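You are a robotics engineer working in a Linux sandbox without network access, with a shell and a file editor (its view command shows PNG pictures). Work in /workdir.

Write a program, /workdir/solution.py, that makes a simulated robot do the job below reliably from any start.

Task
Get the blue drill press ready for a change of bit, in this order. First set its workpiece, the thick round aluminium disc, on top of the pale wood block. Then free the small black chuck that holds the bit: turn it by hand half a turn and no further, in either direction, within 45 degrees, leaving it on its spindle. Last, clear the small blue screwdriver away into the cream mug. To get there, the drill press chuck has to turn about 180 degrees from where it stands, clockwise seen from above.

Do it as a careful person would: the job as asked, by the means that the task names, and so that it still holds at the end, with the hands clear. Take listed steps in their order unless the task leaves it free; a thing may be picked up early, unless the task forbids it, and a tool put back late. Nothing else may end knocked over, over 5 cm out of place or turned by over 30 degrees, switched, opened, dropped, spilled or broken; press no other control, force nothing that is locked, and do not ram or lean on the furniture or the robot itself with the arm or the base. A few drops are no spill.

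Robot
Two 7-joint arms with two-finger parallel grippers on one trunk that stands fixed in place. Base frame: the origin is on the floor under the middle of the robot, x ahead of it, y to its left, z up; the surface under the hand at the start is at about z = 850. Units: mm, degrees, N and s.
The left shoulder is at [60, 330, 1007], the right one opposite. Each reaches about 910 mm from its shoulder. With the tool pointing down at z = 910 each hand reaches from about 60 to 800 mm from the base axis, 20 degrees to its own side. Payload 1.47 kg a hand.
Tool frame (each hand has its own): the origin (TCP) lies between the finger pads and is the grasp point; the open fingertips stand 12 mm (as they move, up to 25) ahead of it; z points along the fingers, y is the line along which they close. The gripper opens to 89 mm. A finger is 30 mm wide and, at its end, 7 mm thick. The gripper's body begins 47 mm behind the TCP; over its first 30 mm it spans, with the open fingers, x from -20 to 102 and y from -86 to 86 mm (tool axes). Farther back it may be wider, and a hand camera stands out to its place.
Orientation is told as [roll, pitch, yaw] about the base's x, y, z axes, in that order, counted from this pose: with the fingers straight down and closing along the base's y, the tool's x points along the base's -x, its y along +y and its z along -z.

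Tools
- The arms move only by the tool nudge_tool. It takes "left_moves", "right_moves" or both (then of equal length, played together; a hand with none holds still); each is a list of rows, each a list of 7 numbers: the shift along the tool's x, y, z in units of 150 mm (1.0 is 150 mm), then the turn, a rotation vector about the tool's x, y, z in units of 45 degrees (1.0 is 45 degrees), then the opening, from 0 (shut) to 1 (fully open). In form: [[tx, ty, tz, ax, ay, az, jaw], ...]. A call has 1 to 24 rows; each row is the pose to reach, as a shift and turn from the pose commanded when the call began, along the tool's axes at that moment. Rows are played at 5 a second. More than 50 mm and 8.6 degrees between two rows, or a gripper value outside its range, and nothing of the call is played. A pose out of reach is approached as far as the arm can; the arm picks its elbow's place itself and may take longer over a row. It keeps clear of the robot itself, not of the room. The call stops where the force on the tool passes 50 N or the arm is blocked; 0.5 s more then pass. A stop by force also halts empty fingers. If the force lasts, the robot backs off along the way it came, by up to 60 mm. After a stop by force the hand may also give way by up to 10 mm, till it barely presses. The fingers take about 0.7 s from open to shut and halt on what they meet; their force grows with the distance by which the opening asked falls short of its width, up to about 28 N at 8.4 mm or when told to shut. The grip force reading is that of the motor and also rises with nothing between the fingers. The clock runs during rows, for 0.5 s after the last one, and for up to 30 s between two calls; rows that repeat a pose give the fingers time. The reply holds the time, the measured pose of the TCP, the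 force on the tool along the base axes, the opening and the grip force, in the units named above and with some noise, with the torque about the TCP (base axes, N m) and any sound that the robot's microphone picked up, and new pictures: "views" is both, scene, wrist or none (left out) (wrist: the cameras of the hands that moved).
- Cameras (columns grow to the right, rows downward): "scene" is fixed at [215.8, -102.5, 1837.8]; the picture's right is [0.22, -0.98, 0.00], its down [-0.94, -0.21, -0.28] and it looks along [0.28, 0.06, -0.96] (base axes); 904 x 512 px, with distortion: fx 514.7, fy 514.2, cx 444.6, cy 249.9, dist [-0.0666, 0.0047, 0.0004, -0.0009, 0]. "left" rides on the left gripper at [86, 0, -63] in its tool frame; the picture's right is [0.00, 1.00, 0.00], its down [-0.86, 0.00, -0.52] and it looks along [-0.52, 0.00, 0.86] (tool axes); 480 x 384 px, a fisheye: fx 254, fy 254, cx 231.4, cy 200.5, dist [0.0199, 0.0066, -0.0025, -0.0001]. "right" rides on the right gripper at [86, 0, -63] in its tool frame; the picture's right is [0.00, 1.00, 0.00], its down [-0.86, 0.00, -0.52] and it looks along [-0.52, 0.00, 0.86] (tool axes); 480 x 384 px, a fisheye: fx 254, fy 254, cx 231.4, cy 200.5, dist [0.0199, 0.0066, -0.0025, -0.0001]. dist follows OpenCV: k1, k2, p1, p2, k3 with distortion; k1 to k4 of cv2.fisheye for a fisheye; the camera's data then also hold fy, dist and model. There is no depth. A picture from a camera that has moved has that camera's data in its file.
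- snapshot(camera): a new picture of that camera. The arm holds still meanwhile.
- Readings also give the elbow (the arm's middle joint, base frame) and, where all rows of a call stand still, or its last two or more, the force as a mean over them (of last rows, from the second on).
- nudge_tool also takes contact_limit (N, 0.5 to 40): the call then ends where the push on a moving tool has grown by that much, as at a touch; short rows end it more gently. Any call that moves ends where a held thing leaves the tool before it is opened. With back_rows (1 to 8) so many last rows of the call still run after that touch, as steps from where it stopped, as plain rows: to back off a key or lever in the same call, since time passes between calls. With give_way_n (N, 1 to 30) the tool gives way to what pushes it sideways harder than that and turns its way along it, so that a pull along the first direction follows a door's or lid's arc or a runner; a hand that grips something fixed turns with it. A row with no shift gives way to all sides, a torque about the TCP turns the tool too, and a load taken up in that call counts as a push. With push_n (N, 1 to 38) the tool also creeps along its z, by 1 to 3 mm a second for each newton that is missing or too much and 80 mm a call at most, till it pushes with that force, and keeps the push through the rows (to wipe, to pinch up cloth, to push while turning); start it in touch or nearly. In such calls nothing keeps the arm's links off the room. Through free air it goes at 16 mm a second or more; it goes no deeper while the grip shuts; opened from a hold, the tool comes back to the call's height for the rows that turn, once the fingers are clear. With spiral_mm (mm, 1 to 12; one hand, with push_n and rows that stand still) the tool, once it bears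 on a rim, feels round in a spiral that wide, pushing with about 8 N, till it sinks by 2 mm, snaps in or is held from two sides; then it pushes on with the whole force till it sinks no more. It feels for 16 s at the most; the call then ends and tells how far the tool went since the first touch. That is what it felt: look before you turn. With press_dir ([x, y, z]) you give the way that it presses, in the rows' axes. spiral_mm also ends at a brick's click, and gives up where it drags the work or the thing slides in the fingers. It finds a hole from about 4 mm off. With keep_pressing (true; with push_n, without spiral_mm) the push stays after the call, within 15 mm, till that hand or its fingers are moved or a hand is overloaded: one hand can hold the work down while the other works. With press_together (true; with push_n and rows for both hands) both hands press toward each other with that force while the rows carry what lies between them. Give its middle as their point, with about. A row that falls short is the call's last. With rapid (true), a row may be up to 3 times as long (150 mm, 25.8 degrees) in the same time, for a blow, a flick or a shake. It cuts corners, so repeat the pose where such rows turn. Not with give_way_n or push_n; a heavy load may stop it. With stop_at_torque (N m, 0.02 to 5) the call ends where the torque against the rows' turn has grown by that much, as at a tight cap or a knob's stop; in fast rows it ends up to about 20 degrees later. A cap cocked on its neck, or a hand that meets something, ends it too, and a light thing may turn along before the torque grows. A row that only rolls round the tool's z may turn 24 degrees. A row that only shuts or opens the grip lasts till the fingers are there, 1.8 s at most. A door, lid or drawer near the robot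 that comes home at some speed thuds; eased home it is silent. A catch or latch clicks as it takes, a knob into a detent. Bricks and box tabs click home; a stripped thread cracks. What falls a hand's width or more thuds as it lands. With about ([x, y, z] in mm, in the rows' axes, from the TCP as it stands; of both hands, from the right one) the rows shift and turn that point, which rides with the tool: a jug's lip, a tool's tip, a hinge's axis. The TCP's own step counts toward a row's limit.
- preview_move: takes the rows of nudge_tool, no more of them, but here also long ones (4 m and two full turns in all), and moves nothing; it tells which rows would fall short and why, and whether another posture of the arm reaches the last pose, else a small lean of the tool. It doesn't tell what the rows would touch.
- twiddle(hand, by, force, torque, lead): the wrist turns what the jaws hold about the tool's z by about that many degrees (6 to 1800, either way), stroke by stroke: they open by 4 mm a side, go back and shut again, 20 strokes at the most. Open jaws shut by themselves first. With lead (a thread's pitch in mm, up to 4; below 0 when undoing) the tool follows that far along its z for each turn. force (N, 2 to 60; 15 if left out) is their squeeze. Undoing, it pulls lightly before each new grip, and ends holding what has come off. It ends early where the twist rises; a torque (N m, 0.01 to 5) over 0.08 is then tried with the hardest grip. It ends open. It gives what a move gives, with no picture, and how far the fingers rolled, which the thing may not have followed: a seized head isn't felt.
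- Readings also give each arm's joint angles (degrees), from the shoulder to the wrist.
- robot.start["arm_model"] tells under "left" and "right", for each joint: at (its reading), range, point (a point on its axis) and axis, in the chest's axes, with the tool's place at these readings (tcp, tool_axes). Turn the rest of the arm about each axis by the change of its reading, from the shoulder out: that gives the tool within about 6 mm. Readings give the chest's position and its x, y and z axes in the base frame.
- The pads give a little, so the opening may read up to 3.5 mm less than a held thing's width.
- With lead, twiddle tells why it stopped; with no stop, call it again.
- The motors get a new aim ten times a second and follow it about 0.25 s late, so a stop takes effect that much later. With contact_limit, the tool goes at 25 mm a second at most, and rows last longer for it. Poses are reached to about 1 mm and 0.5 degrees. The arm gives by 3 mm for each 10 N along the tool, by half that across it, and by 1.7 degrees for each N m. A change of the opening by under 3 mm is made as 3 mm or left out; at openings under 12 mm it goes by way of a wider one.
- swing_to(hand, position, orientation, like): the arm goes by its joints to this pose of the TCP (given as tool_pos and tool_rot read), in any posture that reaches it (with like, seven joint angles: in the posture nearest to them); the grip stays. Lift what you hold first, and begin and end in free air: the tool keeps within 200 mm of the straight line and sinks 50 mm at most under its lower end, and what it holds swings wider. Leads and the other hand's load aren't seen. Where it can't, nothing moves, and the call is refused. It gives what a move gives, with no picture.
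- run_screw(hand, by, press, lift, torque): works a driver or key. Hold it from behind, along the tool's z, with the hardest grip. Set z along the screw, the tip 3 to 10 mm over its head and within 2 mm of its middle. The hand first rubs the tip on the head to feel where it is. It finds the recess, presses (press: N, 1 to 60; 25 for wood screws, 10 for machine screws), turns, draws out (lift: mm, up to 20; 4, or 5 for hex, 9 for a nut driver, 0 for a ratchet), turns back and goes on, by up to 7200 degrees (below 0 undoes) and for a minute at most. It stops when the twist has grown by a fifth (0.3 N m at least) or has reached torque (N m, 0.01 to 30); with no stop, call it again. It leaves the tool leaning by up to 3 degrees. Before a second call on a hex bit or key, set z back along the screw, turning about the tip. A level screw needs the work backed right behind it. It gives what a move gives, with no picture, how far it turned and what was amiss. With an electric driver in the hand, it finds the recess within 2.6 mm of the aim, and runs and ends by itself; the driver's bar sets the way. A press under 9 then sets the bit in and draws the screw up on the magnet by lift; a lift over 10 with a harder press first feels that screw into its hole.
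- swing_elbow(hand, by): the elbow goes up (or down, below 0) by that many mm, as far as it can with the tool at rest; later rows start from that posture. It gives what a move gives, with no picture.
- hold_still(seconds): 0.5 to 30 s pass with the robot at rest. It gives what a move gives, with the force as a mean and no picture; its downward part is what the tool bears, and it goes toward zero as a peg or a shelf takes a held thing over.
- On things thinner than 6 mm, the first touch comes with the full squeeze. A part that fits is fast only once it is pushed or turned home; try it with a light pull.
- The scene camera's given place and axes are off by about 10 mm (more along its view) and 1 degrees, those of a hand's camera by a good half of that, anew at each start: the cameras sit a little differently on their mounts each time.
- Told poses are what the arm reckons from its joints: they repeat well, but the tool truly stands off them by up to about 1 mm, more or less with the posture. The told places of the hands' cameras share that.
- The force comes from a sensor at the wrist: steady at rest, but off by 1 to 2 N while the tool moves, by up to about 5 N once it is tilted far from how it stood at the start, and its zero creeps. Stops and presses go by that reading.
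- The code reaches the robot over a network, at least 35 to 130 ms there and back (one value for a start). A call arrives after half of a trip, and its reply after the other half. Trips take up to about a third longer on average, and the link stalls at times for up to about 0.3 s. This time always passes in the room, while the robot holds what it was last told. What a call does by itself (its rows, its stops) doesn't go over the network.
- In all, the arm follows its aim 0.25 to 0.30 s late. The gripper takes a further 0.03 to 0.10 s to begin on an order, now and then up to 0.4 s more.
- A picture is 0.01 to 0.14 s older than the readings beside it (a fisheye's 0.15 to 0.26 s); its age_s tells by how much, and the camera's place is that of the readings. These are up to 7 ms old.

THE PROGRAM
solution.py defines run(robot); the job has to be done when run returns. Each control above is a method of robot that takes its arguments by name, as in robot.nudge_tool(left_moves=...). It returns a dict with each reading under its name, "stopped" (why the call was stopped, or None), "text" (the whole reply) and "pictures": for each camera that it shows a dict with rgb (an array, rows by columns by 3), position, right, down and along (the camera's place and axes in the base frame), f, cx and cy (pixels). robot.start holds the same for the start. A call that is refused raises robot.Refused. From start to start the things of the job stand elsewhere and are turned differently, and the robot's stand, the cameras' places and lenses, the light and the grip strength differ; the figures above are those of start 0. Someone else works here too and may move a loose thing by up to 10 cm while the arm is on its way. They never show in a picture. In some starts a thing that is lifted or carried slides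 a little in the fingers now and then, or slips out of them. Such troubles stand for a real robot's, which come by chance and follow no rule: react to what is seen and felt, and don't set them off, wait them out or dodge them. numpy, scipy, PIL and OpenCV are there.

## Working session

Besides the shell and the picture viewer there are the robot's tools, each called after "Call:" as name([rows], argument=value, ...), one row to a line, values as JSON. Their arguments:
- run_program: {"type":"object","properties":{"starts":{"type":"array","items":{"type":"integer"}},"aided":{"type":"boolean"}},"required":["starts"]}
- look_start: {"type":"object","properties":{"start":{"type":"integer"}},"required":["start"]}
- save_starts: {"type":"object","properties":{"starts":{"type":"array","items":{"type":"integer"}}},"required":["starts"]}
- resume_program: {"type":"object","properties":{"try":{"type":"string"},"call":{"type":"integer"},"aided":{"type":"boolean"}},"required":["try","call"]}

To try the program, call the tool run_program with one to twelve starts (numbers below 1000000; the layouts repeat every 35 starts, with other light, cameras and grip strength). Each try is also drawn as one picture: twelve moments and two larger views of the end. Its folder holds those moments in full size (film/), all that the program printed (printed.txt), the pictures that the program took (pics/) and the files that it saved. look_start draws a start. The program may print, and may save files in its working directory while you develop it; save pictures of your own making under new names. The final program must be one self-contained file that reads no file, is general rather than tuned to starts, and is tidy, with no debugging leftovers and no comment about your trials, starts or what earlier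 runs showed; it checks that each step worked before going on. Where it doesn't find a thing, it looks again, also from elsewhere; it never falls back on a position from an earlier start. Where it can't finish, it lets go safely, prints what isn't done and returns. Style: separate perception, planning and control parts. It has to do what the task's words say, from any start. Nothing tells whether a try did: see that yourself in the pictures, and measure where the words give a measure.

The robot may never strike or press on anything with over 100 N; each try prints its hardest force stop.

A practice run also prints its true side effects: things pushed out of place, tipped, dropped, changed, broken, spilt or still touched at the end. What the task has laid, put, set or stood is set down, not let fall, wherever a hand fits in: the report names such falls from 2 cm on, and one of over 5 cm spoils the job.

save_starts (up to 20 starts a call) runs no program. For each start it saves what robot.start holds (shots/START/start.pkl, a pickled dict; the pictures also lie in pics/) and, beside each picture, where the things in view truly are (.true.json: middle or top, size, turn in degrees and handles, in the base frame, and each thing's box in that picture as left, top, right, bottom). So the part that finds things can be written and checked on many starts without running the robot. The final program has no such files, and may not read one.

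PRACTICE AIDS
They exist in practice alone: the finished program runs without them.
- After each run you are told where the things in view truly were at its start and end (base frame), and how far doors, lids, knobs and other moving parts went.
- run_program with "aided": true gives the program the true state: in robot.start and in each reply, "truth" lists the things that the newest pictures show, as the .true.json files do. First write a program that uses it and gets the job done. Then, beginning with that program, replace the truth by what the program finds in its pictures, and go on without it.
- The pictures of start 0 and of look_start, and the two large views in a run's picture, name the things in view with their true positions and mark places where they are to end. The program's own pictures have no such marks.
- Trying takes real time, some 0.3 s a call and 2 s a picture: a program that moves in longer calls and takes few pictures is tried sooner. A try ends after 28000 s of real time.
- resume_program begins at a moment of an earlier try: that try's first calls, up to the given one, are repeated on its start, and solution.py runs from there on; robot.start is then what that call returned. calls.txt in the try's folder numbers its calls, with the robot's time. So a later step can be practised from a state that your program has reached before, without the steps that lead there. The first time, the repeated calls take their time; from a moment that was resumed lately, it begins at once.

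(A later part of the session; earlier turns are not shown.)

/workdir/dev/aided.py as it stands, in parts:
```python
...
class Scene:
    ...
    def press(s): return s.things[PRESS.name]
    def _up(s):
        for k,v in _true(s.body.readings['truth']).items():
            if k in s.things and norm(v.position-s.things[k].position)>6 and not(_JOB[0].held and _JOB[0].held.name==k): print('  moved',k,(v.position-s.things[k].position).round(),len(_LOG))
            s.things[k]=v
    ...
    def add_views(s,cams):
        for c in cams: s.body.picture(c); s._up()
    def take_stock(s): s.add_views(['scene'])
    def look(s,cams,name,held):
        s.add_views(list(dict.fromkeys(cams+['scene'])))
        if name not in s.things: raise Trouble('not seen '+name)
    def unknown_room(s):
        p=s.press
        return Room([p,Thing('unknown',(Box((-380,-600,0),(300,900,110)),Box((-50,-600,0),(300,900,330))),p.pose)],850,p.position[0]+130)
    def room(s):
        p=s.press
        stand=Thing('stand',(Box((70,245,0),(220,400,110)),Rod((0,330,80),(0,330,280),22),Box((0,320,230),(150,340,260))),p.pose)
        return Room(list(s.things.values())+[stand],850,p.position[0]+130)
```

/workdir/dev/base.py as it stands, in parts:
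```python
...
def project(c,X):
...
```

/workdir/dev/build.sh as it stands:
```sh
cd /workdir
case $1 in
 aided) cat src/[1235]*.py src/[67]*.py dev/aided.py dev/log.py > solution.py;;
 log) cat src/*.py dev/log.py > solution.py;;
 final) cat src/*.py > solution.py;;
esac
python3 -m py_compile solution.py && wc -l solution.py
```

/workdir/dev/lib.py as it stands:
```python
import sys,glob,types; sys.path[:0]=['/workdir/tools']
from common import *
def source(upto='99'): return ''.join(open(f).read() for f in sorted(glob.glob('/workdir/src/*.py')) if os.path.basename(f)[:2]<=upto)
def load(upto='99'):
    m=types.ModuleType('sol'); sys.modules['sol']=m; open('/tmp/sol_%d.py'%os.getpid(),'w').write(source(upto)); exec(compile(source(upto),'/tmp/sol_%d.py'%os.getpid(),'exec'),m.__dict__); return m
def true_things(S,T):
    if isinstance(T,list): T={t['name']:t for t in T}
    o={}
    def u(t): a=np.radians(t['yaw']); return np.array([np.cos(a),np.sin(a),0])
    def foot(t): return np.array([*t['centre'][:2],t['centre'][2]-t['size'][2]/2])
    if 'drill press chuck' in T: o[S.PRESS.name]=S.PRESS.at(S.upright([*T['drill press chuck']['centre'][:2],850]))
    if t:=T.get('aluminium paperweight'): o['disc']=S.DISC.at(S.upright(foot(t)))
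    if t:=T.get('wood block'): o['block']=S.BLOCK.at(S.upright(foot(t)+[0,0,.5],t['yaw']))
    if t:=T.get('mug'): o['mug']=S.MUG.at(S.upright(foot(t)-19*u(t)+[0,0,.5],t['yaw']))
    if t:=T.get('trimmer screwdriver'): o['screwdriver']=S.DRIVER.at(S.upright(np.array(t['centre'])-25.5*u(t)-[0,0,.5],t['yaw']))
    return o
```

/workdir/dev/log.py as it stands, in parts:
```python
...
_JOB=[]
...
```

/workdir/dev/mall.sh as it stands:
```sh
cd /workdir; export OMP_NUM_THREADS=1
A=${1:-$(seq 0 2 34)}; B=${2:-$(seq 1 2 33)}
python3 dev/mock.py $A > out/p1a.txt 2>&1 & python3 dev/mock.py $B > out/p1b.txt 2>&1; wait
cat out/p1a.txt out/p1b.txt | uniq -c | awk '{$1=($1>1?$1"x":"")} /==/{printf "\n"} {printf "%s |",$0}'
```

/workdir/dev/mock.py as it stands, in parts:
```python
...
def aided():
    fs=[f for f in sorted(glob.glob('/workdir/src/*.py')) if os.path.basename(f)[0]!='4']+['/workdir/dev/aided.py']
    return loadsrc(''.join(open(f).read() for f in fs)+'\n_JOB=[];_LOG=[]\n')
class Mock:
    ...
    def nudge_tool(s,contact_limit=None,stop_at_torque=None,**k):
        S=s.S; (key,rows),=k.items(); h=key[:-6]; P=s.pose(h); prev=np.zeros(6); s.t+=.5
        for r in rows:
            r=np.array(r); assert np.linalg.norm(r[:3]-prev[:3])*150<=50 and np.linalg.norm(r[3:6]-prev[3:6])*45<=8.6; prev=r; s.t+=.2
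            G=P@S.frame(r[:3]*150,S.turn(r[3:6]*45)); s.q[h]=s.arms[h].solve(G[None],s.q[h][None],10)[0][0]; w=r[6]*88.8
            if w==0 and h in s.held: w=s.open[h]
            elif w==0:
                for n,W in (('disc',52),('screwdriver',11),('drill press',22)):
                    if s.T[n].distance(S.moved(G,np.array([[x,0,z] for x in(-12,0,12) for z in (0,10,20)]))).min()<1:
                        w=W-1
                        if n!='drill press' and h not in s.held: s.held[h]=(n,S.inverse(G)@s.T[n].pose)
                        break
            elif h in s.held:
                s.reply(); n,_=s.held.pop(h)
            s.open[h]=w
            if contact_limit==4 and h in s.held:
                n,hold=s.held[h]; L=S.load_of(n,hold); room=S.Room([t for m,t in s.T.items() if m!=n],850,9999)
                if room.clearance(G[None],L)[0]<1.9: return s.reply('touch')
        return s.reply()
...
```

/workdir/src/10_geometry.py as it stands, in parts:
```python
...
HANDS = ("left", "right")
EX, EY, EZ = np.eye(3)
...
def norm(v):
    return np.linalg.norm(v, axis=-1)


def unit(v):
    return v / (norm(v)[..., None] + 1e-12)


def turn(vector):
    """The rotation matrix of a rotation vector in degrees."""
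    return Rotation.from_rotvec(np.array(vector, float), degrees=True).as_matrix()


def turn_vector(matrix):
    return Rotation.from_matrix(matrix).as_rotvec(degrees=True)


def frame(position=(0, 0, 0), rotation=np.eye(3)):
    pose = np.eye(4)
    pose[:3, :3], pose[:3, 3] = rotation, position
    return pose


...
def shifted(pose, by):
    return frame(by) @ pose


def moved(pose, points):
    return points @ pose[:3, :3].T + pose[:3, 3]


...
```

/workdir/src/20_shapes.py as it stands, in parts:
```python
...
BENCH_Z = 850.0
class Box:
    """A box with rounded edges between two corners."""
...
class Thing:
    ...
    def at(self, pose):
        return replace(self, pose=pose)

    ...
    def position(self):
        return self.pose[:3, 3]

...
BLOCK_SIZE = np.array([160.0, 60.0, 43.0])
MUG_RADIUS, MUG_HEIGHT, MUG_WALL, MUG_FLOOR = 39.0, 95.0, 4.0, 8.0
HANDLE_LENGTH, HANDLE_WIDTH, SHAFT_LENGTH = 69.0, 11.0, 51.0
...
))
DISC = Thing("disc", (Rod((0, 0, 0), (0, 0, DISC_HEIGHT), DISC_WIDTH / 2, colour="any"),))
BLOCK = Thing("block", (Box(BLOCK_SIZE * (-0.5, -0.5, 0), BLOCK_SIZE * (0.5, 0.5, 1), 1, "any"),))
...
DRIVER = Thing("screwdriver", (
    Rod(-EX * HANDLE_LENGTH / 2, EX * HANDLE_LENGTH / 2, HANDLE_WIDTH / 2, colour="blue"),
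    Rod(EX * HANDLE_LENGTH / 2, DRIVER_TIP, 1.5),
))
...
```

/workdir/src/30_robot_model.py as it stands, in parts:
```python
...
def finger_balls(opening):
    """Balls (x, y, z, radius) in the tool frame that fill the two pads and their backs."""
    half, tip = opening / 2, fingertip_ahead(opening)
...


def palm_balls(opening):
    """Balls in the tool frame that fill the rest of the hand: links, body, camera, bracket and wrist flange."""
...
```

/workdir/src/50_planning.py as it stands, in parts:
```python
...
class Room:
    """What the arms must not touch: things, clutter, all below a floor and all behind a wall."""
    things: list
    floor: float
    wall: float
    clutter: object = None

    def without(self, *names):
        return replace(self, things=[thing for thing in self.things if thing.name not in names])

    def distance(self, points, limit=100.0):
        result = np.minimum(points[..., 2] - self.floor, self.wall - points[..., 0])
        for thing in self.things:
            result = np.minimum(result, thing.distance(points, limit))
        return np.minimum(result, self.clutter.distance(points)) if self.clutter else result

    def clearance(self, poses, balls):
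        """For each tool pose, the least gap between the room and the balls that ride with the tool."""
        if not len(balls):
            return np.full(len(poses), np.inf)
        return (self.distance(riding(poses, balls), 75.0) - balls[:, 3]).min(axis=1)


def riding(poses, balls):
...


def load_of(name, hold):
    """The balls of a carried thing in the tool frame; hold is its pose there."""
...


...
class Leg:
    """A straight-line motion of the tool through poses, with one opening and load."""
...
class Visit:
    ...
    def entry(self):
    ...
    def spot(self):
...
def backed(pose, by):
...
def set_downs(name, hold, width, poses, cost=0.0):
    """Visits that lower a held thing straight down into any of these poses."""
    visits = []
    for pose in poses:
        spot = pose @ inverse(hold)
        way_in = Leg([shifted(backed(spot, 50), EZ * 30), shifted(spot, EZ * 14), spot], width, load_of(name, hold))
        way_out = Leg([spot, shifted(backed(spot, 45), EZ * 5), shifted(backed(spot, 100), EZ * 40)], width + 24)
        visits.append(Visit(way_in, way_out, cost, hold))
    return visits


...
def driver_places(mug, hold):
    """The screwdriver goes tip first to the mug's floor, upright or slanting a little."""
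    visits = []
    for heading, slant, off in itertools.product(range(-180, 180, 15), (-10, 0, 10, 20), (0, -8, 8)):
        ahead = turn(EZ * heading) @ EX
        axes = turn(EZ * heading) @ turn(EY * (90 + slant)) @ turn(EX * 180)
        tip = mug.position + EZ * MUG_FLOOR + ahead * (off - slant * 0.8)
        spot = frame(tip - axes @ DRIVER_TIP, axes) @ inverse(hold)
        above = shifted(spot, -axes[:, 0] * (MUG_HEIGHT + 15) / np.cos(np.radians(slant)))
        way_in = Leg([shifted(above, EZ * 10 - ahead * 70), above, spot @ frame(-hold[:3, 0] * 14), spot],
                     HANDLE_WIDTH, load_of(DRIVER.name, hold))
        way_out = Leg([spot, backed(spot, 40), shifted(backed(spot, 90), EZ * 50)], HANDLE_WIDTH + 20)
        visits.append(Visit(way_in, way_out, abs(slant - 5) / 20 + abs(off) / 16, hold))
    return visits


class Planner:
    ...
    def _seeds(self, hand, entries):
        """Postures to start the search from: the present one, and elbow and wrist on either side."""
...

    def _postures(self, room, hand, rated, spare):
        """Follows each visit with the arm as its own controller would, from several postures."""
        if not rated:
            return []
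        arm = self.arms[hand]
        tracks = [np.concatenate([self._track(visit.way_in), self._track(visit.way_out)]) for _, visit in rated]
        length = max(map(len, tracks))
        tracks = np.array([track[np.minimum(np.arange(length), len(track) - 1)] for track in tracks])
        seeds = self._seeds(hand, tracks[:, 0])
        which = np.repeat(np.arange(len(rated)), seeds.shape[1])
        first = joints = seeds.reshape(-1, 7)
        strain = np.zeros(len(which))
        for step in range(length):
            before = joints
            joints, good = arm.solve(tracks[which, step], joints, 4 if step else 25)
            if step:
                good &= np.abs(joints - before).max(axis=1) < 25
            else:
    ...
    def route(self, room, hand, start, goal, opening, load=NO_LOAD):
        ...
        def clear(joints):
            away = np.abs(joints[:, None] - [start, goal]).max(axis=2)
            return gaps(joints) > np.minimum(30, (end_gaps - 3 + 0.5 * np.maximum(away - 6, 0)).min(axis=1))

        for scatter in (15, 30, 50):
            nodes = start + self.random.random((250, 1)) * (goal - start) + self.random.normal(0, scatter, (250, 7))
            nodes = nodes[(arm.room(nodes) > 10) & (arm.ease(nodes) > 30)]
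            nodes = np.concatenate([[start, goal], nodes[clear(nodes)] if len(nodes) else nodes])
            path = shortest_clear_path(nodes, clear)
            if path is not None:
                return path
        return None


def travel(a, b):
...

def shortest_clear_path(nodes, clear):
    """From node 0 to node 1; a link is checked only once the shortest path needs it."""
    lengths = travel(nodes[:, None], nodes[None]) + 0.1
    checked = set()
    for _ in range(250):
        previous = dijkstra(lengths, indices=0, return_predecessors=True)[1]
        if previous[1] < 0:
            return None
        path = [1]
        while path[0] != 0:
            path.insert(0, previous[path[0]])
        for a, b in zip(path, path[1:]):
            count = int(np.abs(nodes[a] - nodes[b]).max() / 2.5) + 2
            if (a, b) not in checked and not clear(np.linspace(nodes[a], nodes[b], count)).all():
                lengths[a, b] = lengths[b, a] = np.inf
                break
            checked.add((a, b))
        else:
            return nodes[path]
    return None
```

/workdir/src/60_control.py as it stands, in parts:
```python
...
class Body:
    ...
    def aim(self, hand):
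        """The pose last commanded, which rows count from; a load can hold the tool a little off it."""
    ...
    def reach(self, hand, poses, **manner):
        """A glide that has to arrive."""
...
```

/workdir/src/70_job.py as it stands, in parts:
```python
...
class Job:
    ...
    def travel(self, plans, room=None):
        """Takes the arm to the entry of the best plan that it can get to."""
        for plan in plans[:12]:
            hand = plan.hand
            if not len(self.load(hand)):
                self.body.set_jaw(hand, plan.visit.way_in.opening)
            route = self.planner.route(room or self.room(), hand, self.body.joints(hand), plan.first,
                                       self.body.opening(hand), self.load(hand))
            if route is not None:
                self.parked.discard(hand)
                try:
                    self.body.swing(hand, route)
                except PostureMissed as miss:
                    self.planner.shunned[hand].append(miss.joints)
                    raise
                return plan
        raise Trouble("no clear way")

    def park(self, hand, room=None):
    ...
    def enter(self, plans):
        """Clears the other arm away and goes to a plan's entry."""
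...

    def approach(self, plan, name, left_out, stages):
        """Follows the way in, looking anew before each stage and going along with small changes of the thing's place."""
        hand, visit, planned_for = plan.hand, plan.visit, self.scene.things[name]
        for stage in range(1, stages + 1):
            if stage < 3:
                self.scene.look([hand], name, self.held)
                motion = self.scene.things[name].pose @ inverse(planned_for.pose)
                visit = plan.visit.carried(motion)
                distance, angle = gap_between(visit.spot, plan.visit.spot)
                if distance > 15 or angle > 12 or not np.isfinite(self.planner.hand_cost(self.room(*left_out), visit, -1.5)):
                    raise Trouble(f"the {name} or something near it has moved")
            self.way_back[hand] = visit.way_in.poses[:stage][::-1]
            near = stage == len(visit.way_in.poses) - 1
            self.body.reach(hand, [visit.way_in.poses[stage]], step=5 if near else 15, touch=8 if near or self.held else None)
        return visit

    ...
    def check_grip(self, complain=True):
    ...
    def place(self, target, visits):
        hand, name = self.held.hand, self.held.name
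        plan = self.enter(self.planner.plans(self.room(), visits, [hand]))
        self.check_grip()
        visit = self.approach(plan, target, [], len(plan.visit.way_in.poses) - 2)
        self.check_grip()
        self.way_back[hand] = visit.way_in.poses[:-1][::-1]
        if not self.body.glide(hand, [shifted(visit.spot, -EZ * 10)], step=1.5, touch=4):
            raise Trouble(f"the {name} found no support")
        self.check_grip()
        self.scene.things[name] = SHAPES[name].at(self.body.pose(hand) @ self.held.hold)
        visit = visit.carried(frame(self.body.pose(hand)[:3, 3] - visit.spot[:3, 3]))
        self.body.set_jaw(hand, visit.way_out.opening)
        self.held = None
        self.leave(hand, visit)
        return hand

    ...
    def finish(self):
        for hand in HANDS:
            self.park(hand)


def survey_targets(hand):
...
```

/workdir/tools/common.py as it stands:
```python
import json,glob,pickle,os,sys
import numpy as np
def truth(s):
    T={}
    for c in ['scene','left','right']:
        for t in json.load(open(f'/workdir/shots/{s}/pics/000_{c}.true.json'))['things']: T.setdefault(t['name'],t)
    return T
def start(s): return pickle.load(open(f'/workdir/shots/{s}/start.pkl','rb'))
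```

View /workdir/out/a.png

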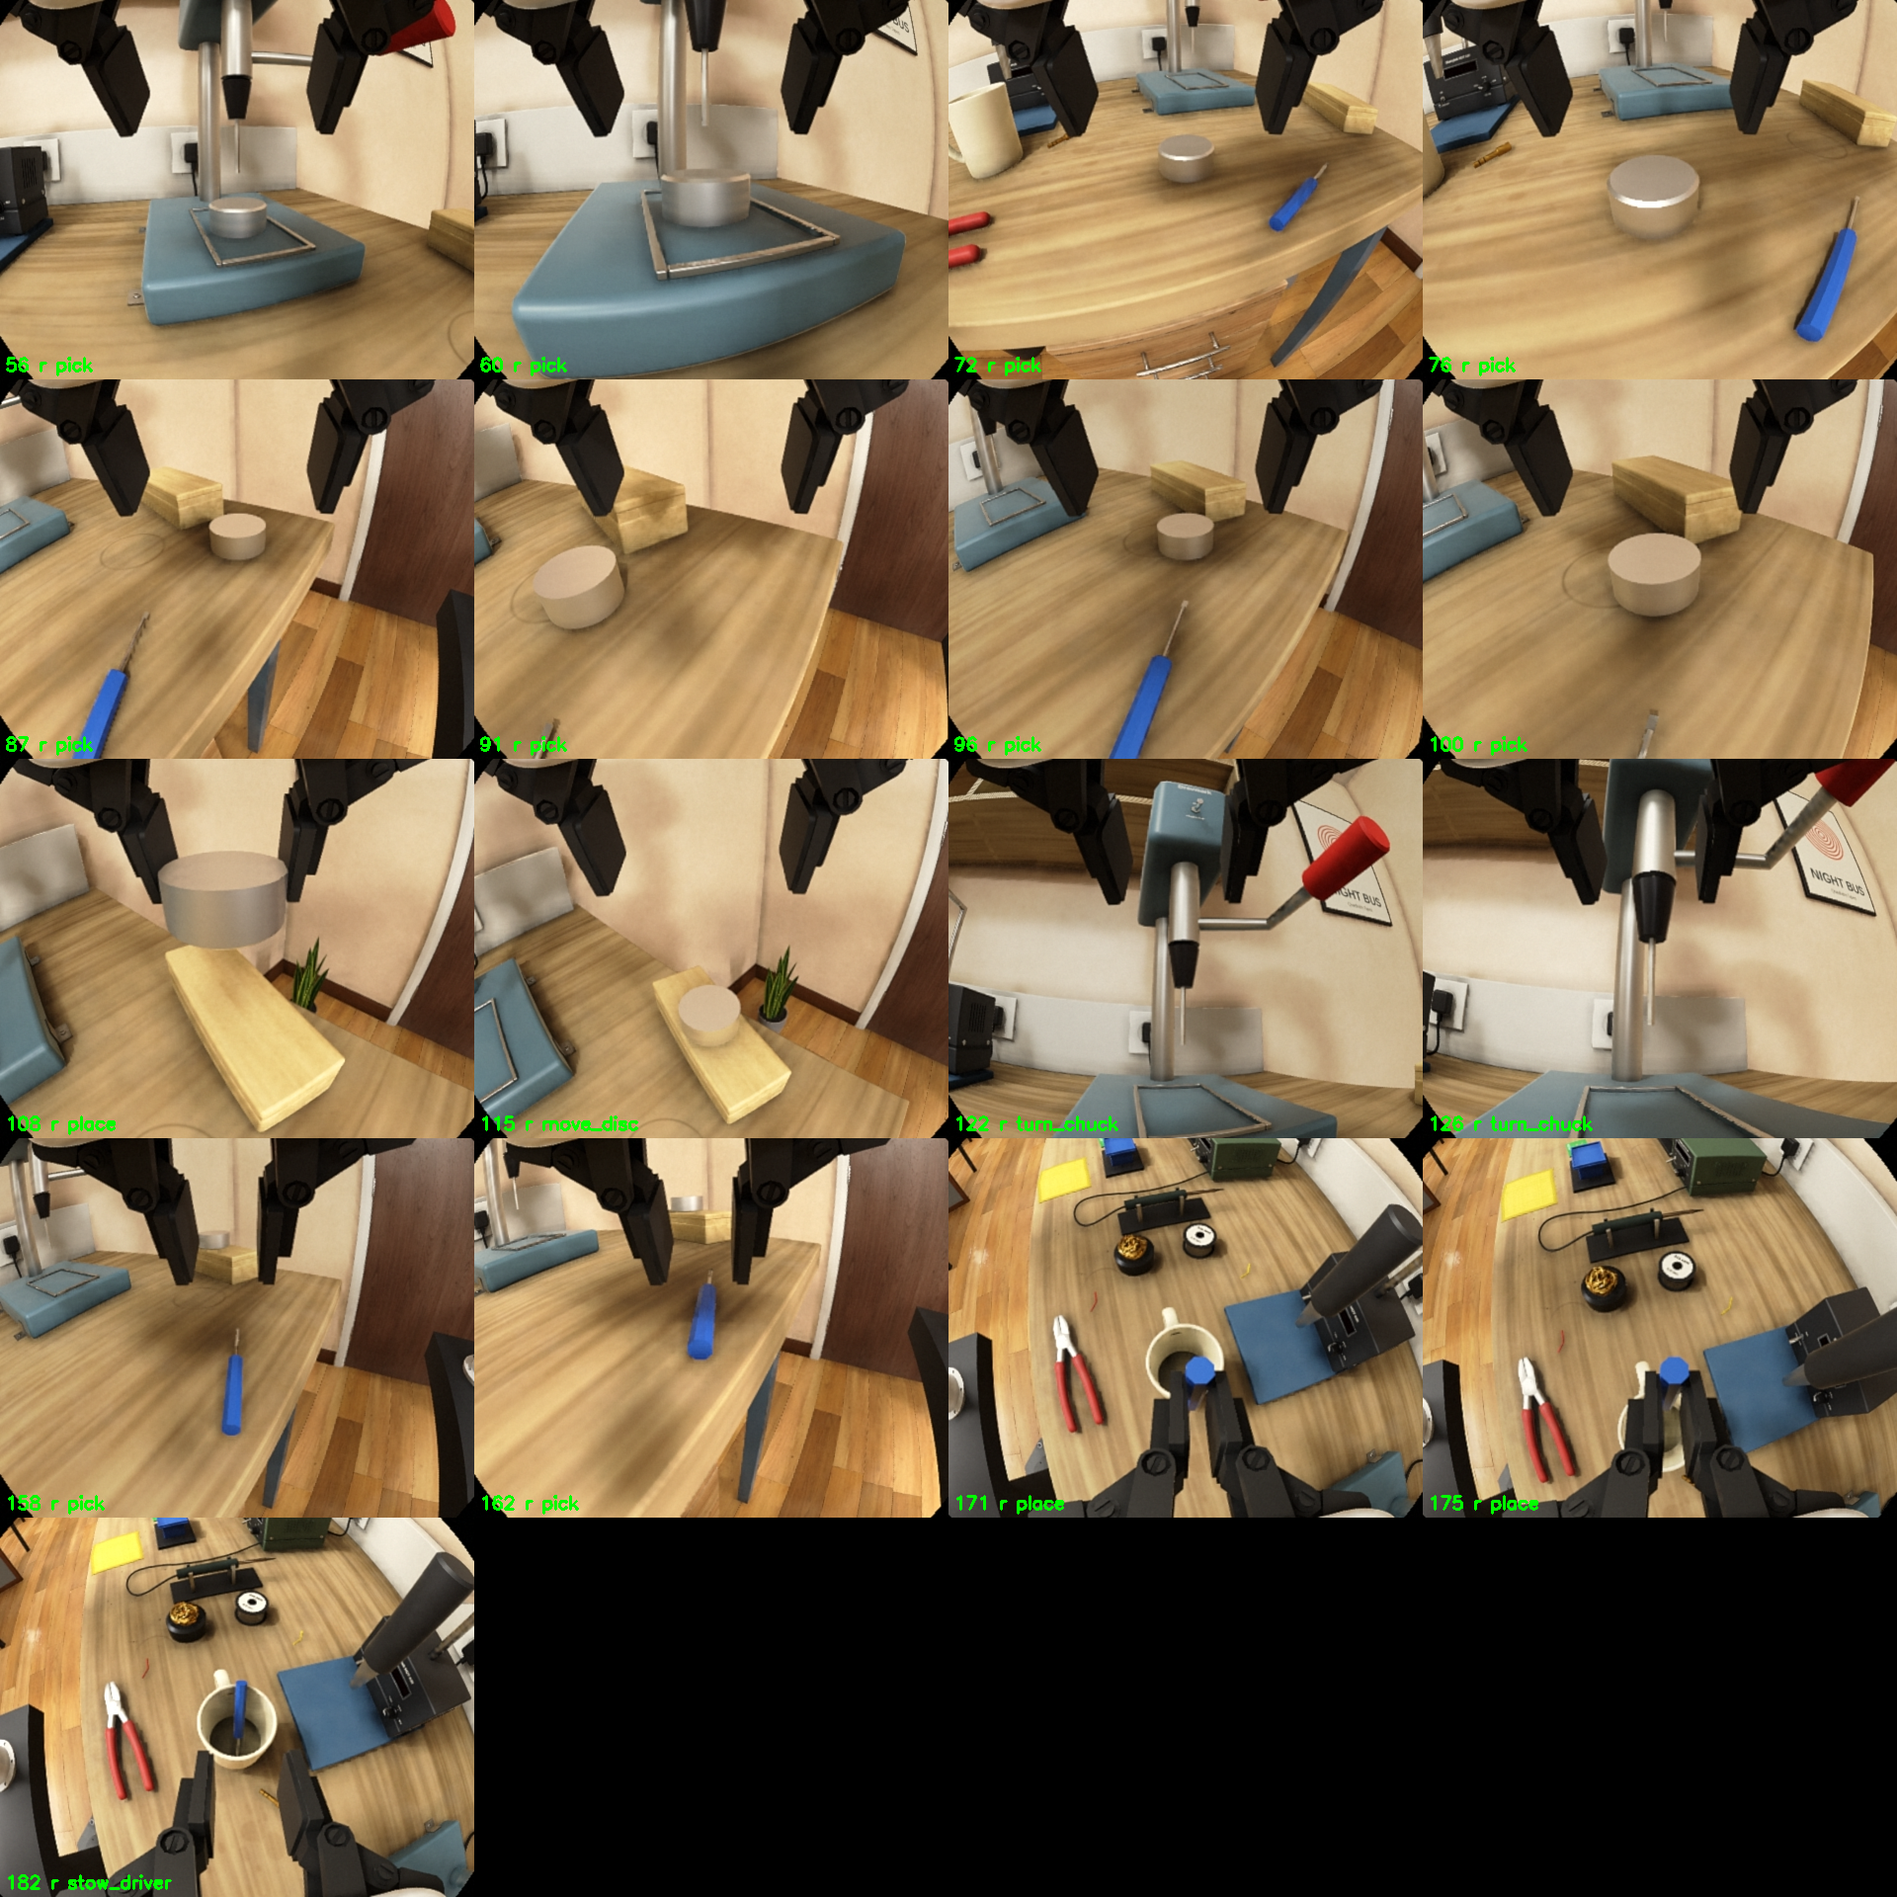

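```bash
cd /workdir && export OMP_NUM_THREADS=1; python3 - <<'E'
p='src/50_planning.py'; s=open(p).read()
s=s.replace("way_in = Leg([shifted(backed(spot, 50), EZ * 30), shifted(spot, EZ * 14), spot], width, load_of(name, hold))",
 "back = backed(spot, 70)[:3, 3] - spot[:3, 3]\n        way_in = Leg([shifted(spot, back * (1, 1, 0) + EZ * 45), shifted(spot, EZ * 14), spot], width, load_of(name, hold))")
s=s.replace('''        above = shifted(spot, -axes[:, 0] * (MUG_HEIGHT + 15) / np.cos(np.radians(slant)))
        way_in = Leg([shifted(above, EZ * 10 - ahead * 70), above, spot @ frame(-hold[:3, 0] * 14), spot],
                     HANDLE_WIDTH, load_of(DRIVER.name, hold))''','''        above = shifted(spot, mug.position + EZ * (MUG_HEIGHT + 15) - tip)
        way_in = Leg([shifted(above, EZ * 5 - ahead * 70), above, shifted(spot, EZ * 14), spot],
                     HANDLE_WIDTH, load_of(DRIVER.name, hold))''')
s=s.replace('''    def _postures(self, room, hand, rated, spare):
        """Follows each visit with the arm as its own controller would, from several postures."""''','''    def _postures(self, room, hand, rated, spare, from_here=False):
        """Follows each visit with the arm as its own controller would, from several postures or the present one."""''')
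s=s.replace("        seeds = self._seeds(hand, tracks[:, 0])\n","        seeds = self._seeds(hand, tracks[:, 0])[:, :1 if from_here else None]\n")
s=s.replace('''            path = shortest_clear_path(nodes, clear)
            if path is not None:
                return path
        return None
''','''            path = shortest_clear_path(nodes, travel(nodes[:, None], nodes[None]) + 0.1, clear, 2.5)
            if path is not None:
                return path
        return None

    def carry(self, room, hand, start, visit, inland):
        """Tool poses that take the load to a visit's entry low over the bench and turn it no more than needed, or None.

        The way keeps between its ends and an inland point, so that what slips falls softly and stays on the bench."""
        leg, spin = visit.way_in, turn_vector(visit.entry[:3, :3] @ start[:3, :3].T)
        balls = np.concatenate([finger_balls(leg.opening)[::3], palm_balls(leg.opening)])
        ends = np.array([[*start[:3, 3], 0], [*visit.entry[:3, 3], 2 * norm(spin)]])
        over_things = replace(room, floor=room.floor + BLOCK_SIZE[2] - 12)

        def poses(nodes):
            result = np.tile(start, (len(nodes), 1, 1))
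            result[:, :3, :3], result[:, :3, 3] = turn(nodes[:, 3:] / 2 * unit(spin)) @ start[:3, :3], nodes[:, :3]
            return result

        def gaps(nodes):
            return np.minimum(over_things.clearance(poses(nodes), balls), room.clearance(poses(nodes), leg.load) + 8)

        end_gaps = gaps(ends)

        def clear(nodes):
            return gaps(nodes) > np.minimum(22, (end_gaps - 2 + 0.1 * norm(nodes[:, None] - ends)).min(axis=1))

        corners = np.array([*ends, [*inland[:2], ends[:, 2].max() + 60, 0]])
        nodes = self.random.uniform(corners.min(axis=0), corners.max(axis=0), (300, 4))
        nodes[::2, 2] = ends[:, 2].min() + self.random.uniform(0, 30, 150)
        nodes = np.concatenate([ends, nodes[clear(nodes)]])
        height = np.maximum(riding(poses(nodes), leg.load)[..., 2].mean(axis=1) - room.floor, 50)
        path = shortest_clear_path(nodes, (norm(nodes[:, None] - nodes) + 20) * (height[:, None] + height), clear, 10)
        if path is None:
            return None
        way = list(poses(path))
        whole = replace(visit, way_in=replace(leg, poses=way + leg.poses[1:]))
        return way[1:] if self._postures(room, hand, [(0, whole)], 0, from_here=True) else None
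''')
s=s.replace('''def shortest_clear_path(nodes, clear):''','''def shortest_clear_path(nodes, lengths, clear, step):''')
s=s.replace("    lengths = travel(nodes[:, None], nodes[None]) + 0.1\n    checked","    checked").replace(".max() / 2.5) + 2",".max() / step) + 2")
open(p,'w').write(s)

p='src/70_job.py'; s=open(p).read()
s=s.replace('''    def approach(self, plan''','''    def carry(self, visits):
        """Takes what is held to a visit's entry, gently along straight lines if the arm can."""
        hand, room = self.held.hand, self.room()
        plans = self.planner.plans(room, visits, [hand])
        inland = moved(self.scene.press.pose, -EX * 250)
        for plan in list({id(plan.visit): plan for plan in plans}.values())[:25]:
            way = self.planner.carry(room, hand, self.body.aim(hand), plan.visit, inland)
            if way:
                self.body.reach(hand, way, step=14, angle=4)
                return plan
        print("swing carry")
        return self.enter(plans)

    def approach(self, plan''')
s=s.replace('''        plan = self.enter(self.planner.plans(self.room(), visits, [hand]))
        self.check_grip()
        visit = self.approach(plan, target, [], len(plan.visit.way_in.poses) - 2)''','''        plan = self.carry(visits)
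        self.check_grip()
        visit = self.approach(plan, target, [], len(plan.visit.way_in.poses) - 2)
        self.scene.look([hand], target, self.held)''')
open(p,'w').write(s)
E
timeout 570 bash dev/mall.sh
```

```text
 == 0 | Done. | calls 154 pics 33 sim 159 cpu 12 turned 180 |
 == 2 | Done. | calls 157 pics 33 sim 168 cpu 15 turned 180 |
 == 4 | Done. | calls 185 pics 41 sim 189 cpu 22 turned 180 |
 == 6 | Done. | calls 153 pics 33 sim 158 cpu 13 turned 180 |
 == 8 | Done. | calls 154 pics 33 sim 160 cpu 11 turned 180 |
 == 10 | Done. | calls 155 pics 33 sim 161 cpu 14 turned 180 |
 == 12 | Done. | calls 157 pics 33 sim 167 cpu 14 turned 180 |
 == 14 | Done. | calls 153 pics 33 sim 155 cpu 15 turned 180 |
 == 16 | Done. | calls 152 pics 33 sim 154 cpu 14 turned 180 |
 == 18 | Done. | calls 156 pics 33 sim 167 cpu 12 turned 180 |
 == 20 | Done. | calls 184 pics 41 sim 190 cpu 20 turned 180 |
 == 22 | Done. | calls 155 pics 33 sim 162 cpu 13 turned 180 |
 == 24 | Done. | calls 156 pics 33 sim 164 cpu 15 turned 180 |
 == 26 | Done. | calls 154 pics 33 sim 159 cpu 9 turned 180 |
 == 28 | Done. | calls 157 pics 33 sim 165 cpu 11 turned 180 |
 == 30 | Done. | calls 157 pics 33 sim 165 cpu 13 turned 180 |
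 == 32 | Done. | calls 156 pics 33 sim 161 cpu 13 turned 180 |
 == 34 | Done. | calls 154 pics 33 sim 156 cpu 11 turned 171 |
 == 1 | Done. | calls 157 pics 33 sim 164 cpu 17 turned 180 |
 == 3 | Done. | calls 153 pics 33 sim 156 cpu 12 turned 180 |
 == 5 | Done. | calls 179 pics 41 sim 179 cpu 18 turned 180 |
 == 7 | Done. | calls 153 pics 33 sim 158 cpu 13 turned 180 |
 == 9 | Done. | calls 154 pics 33 sim 158 cpu 13 turned 180 |
 == 11 | Done. | calls 156 pics 33 sim 162 cpu 12 turned 180 |
 == 13 | Done. | calls 156 pics 33 sim 162 cpu 14 turned 180 |
 == 15 | Done. | calls 190 pics 41 sim 199 cpu 16 turned 180 |
 == 17 | Done. | calls 154 pics 33 sim 159 cpu 12 turned 180 |
 == 19 | Done. | calls 156 pics 33 sim 161 cpu 14 turned 180 |
 == 21 | Done. | calls 158 pics 33 sim 166 cpu 13 turned 180 |
 == 23 | Done. | calls 149 pics 33 sim 156 cpu 11 turned 180 |
 == 25 | Done. | calls 153 pics 33 sim 159 cpu 10 turned 180 |
 == 27 | Done. | calls 155 pics 33 sim 159 cpu 10 turned 180 |
 == 29 | Done. | calls 190 pics 41 sim 195 cpu 27 turned 180 |
 == 31 | Done. | calls 154 pics 33 sim 162 cpu 12 turned 180 |
 == 33 | Done. | calls 151 pics 33 sim 155 cpu 13 turned 180 |
```

```bash
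cd /workdir && export OMP_NUM_THREADS=1; cat > /tmp/t.py <<'E'
import sys; sys.path.insert(0,'/workdir/dev')
from lib import *; from base import project; import cv2
C=pickle.load(open('out/cal0.pkl','rb')); out=[]
P=np.array([690,-130,850.])
for i in (5,6,11,4):
    c=C['R'][i]; im=cv2.resize((255*(c['rgb']/255.)**.7).astype(np.uint8),None,fx=2,fy=2,interpolation=cv2.INTER_CUBIC)
    for (x,z),col in (((50,450),(255,0,0)),((100,450),(0,255,0)),((50,500),(0,0,255)),((100,400),(255,255,0)),((-340,0),(0,255,255)),((300,0),(255,0,255))):
        for q in project(c,P+np.array([[x,y,z] for y in range(-300,1500,25)])): cv2.circle(im,tuple((q*2+.5).round().astype(int)),1,col,-1)
    out.append(im[::-1,::-1])
cv2.imwrite('out/a.png',np.concatenate([np.concatenate(out[:2],1),np.concatenate(out[2:],1)])[...,::-1])
E
python3 /tmp/t.py
```

```text
(no output)
```

View /workdir/out/a.png

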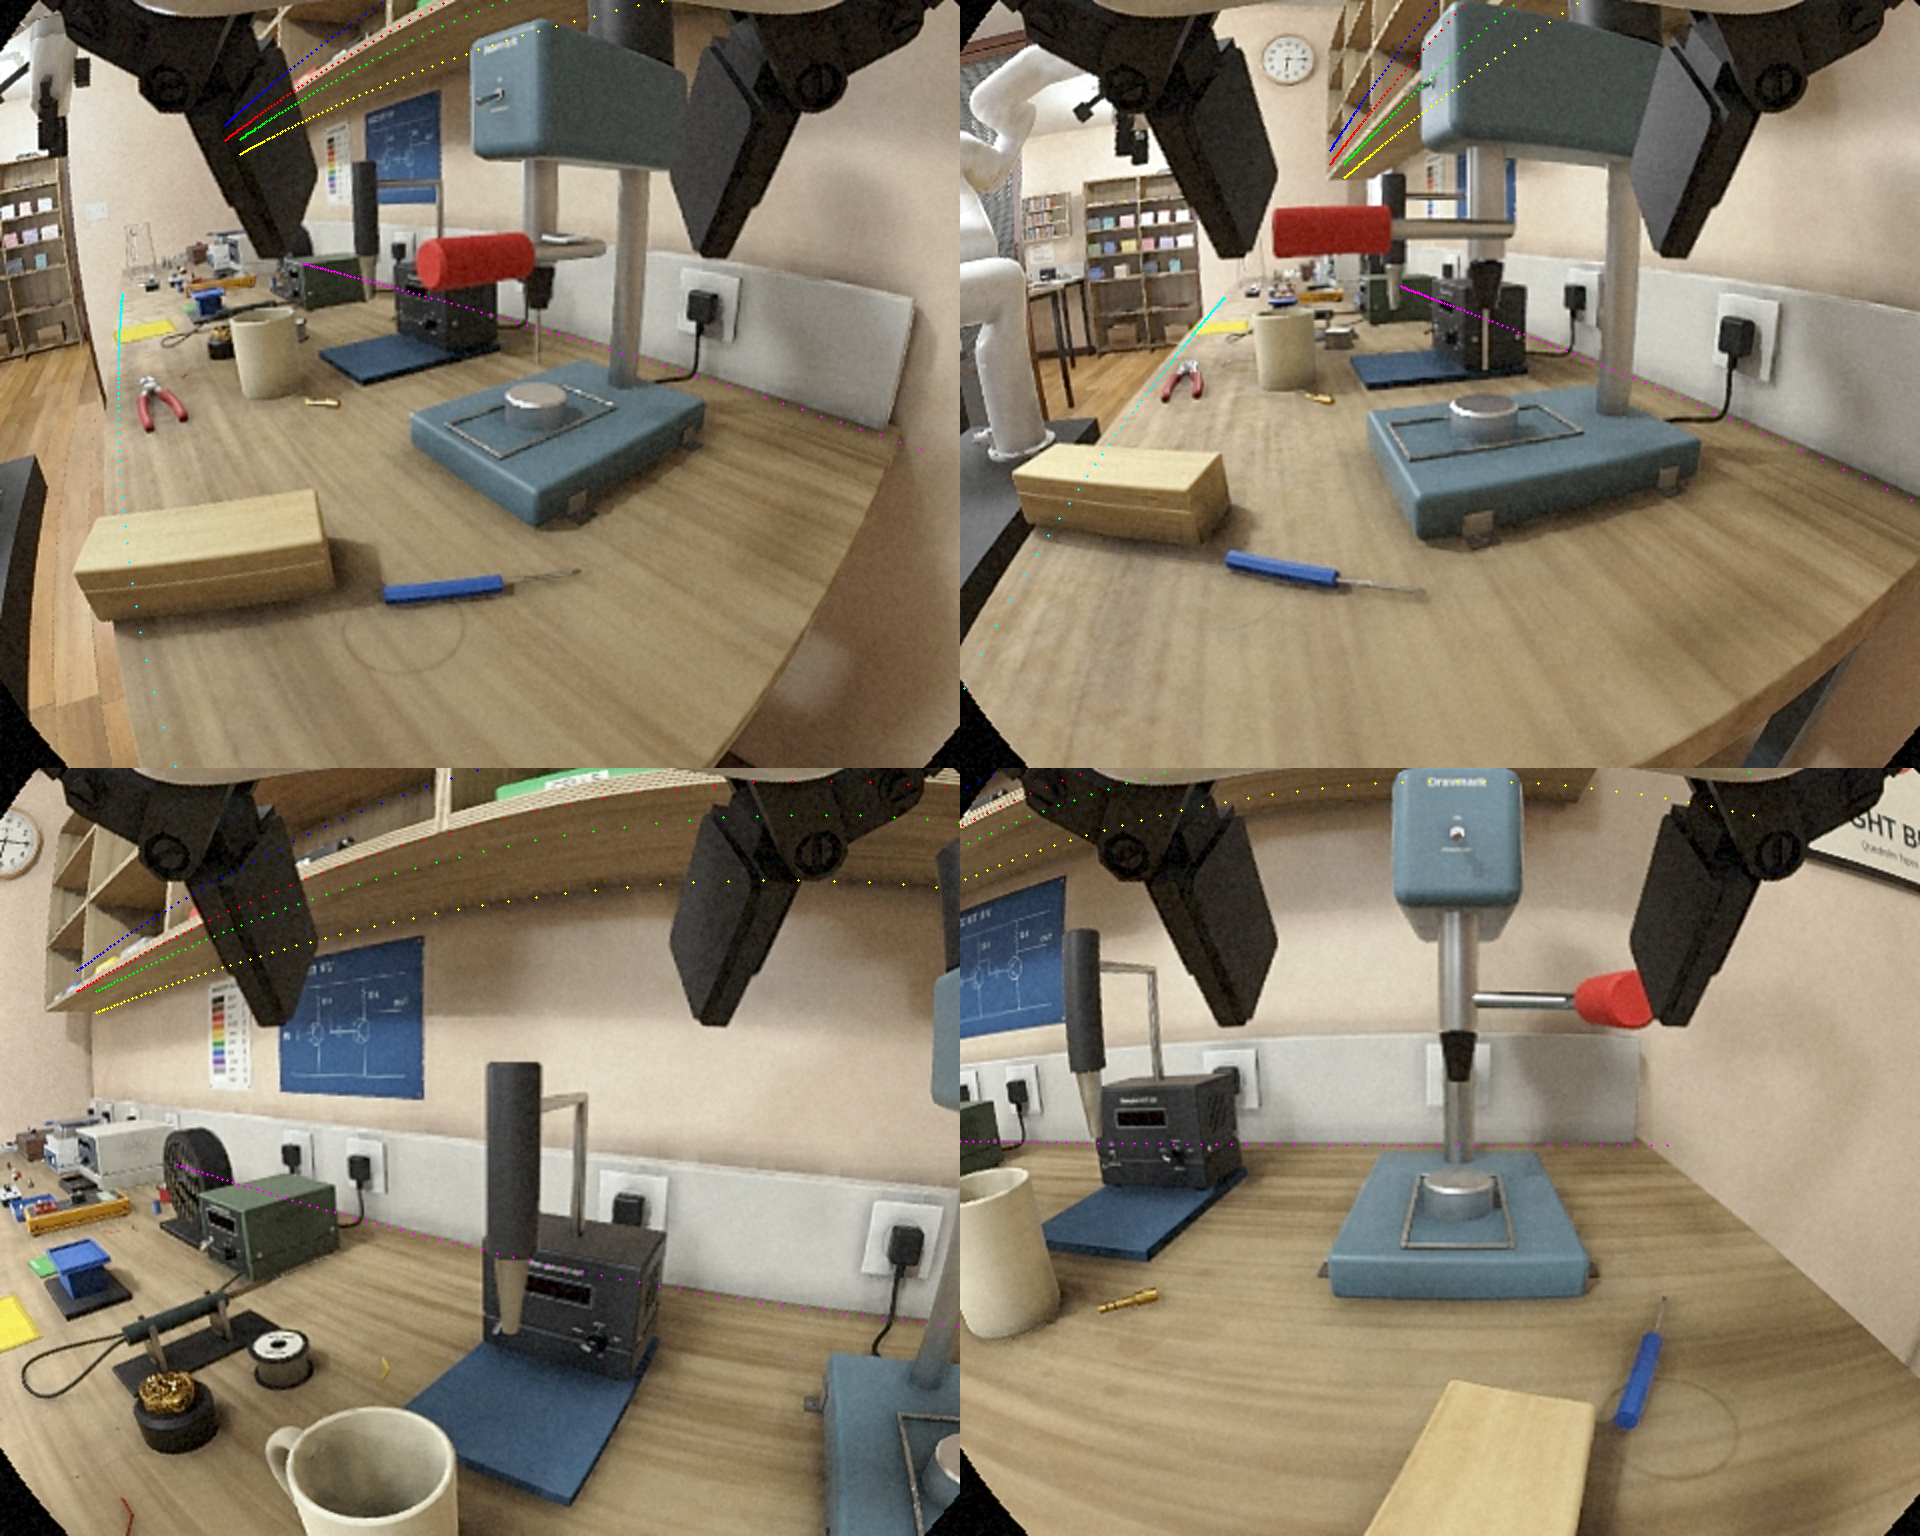

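```bash
cd /workdir && export OMP_NUM_THREADS=1; python3 - <<'E'
p='src/50_planning.py'; s=open(p).read()
s=s.replace('''    """What the arms must not touch: things, clutter, all below a floor and all behind a wall."""
    things: list
    floor: float
    wall: float
    clutter: object = None
''','''    """What the arms must not touch: things, clutter and all below a floor."""
    things: list
    clutter: object = None
    floor: float = BENCH_Z
''')
s=s.replace("result = np.minimum(points[..., 2] - self.floor, self.wall - points[..., 0])","result = points[..., 2] - self.floor")
open(p,'w').write(s)
p='src/20_shapes.py'; s=open(p).read()
s=s.replace('''DISC = Thing("disc"''','''# Spaces in the press's frame that the arms keep out of: behind and above it, and, before they have looked, wherever
# things may stand.
BACKDROP = Thing("backdrop", (Box((130, -1500, 0), (600, 1500, 1200)), Box((40, -1500, 440), (600, 1500, 1200))))
UNSEEN = Thing("unseen", (Box((-380, -600, 0), (300, 900, 110)), Box((-50, -600, 0), (300, 900, 330))))
DISC = Thing("disc"''')
open(p,'w').write(s)
p='dev/aided.py'; s=open(p).read()
s=s.replace("Room([p,Thing('unknown',(Box((-380,-600,0),(300,900,110)),Box((-50,-600,0),(300,900,330))),p.pose)],850,p.position[0]+130)","Room([p,UNSEEN.at(p.pose),BACKDROP.at(p.pose)])")
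s=s.replace("+[stand],850,p.position[0]+130)","+[stand,BACKDROP.at(p.pose)])").replace("and not(_JOB[0]","and v.position[2]<890 and not(_JOB[0]")
s=s.replace("    def take_stock(s): s.add_views(['scene'])","    def take_stock(s): _JOB[0].park('left',s.unknown_room()); s.add_views(['scene'])")
open(p,'w').write(s)
p='dev/mock.py'; s=open(p).read()
s=s.replace(",850,9999)",")"); open(p,'w').write(s)
p='src/70_job.py'; s=open(p).read()
s=s.replace('''                except PostureMissed as miss:
''','''                except PostureMissed as miss:
                    self.check_grip()
''')
s=s.replace('''        for hand in HANDS:
            self.park(hand)
''','''        for hand in HANDS:
            self.park(hand)
        self.scene.add_views(["scene"])
''')
open(p,'w').write(s)
E
bash dev/build.sh aided
```

```text
1265 solution.py
```

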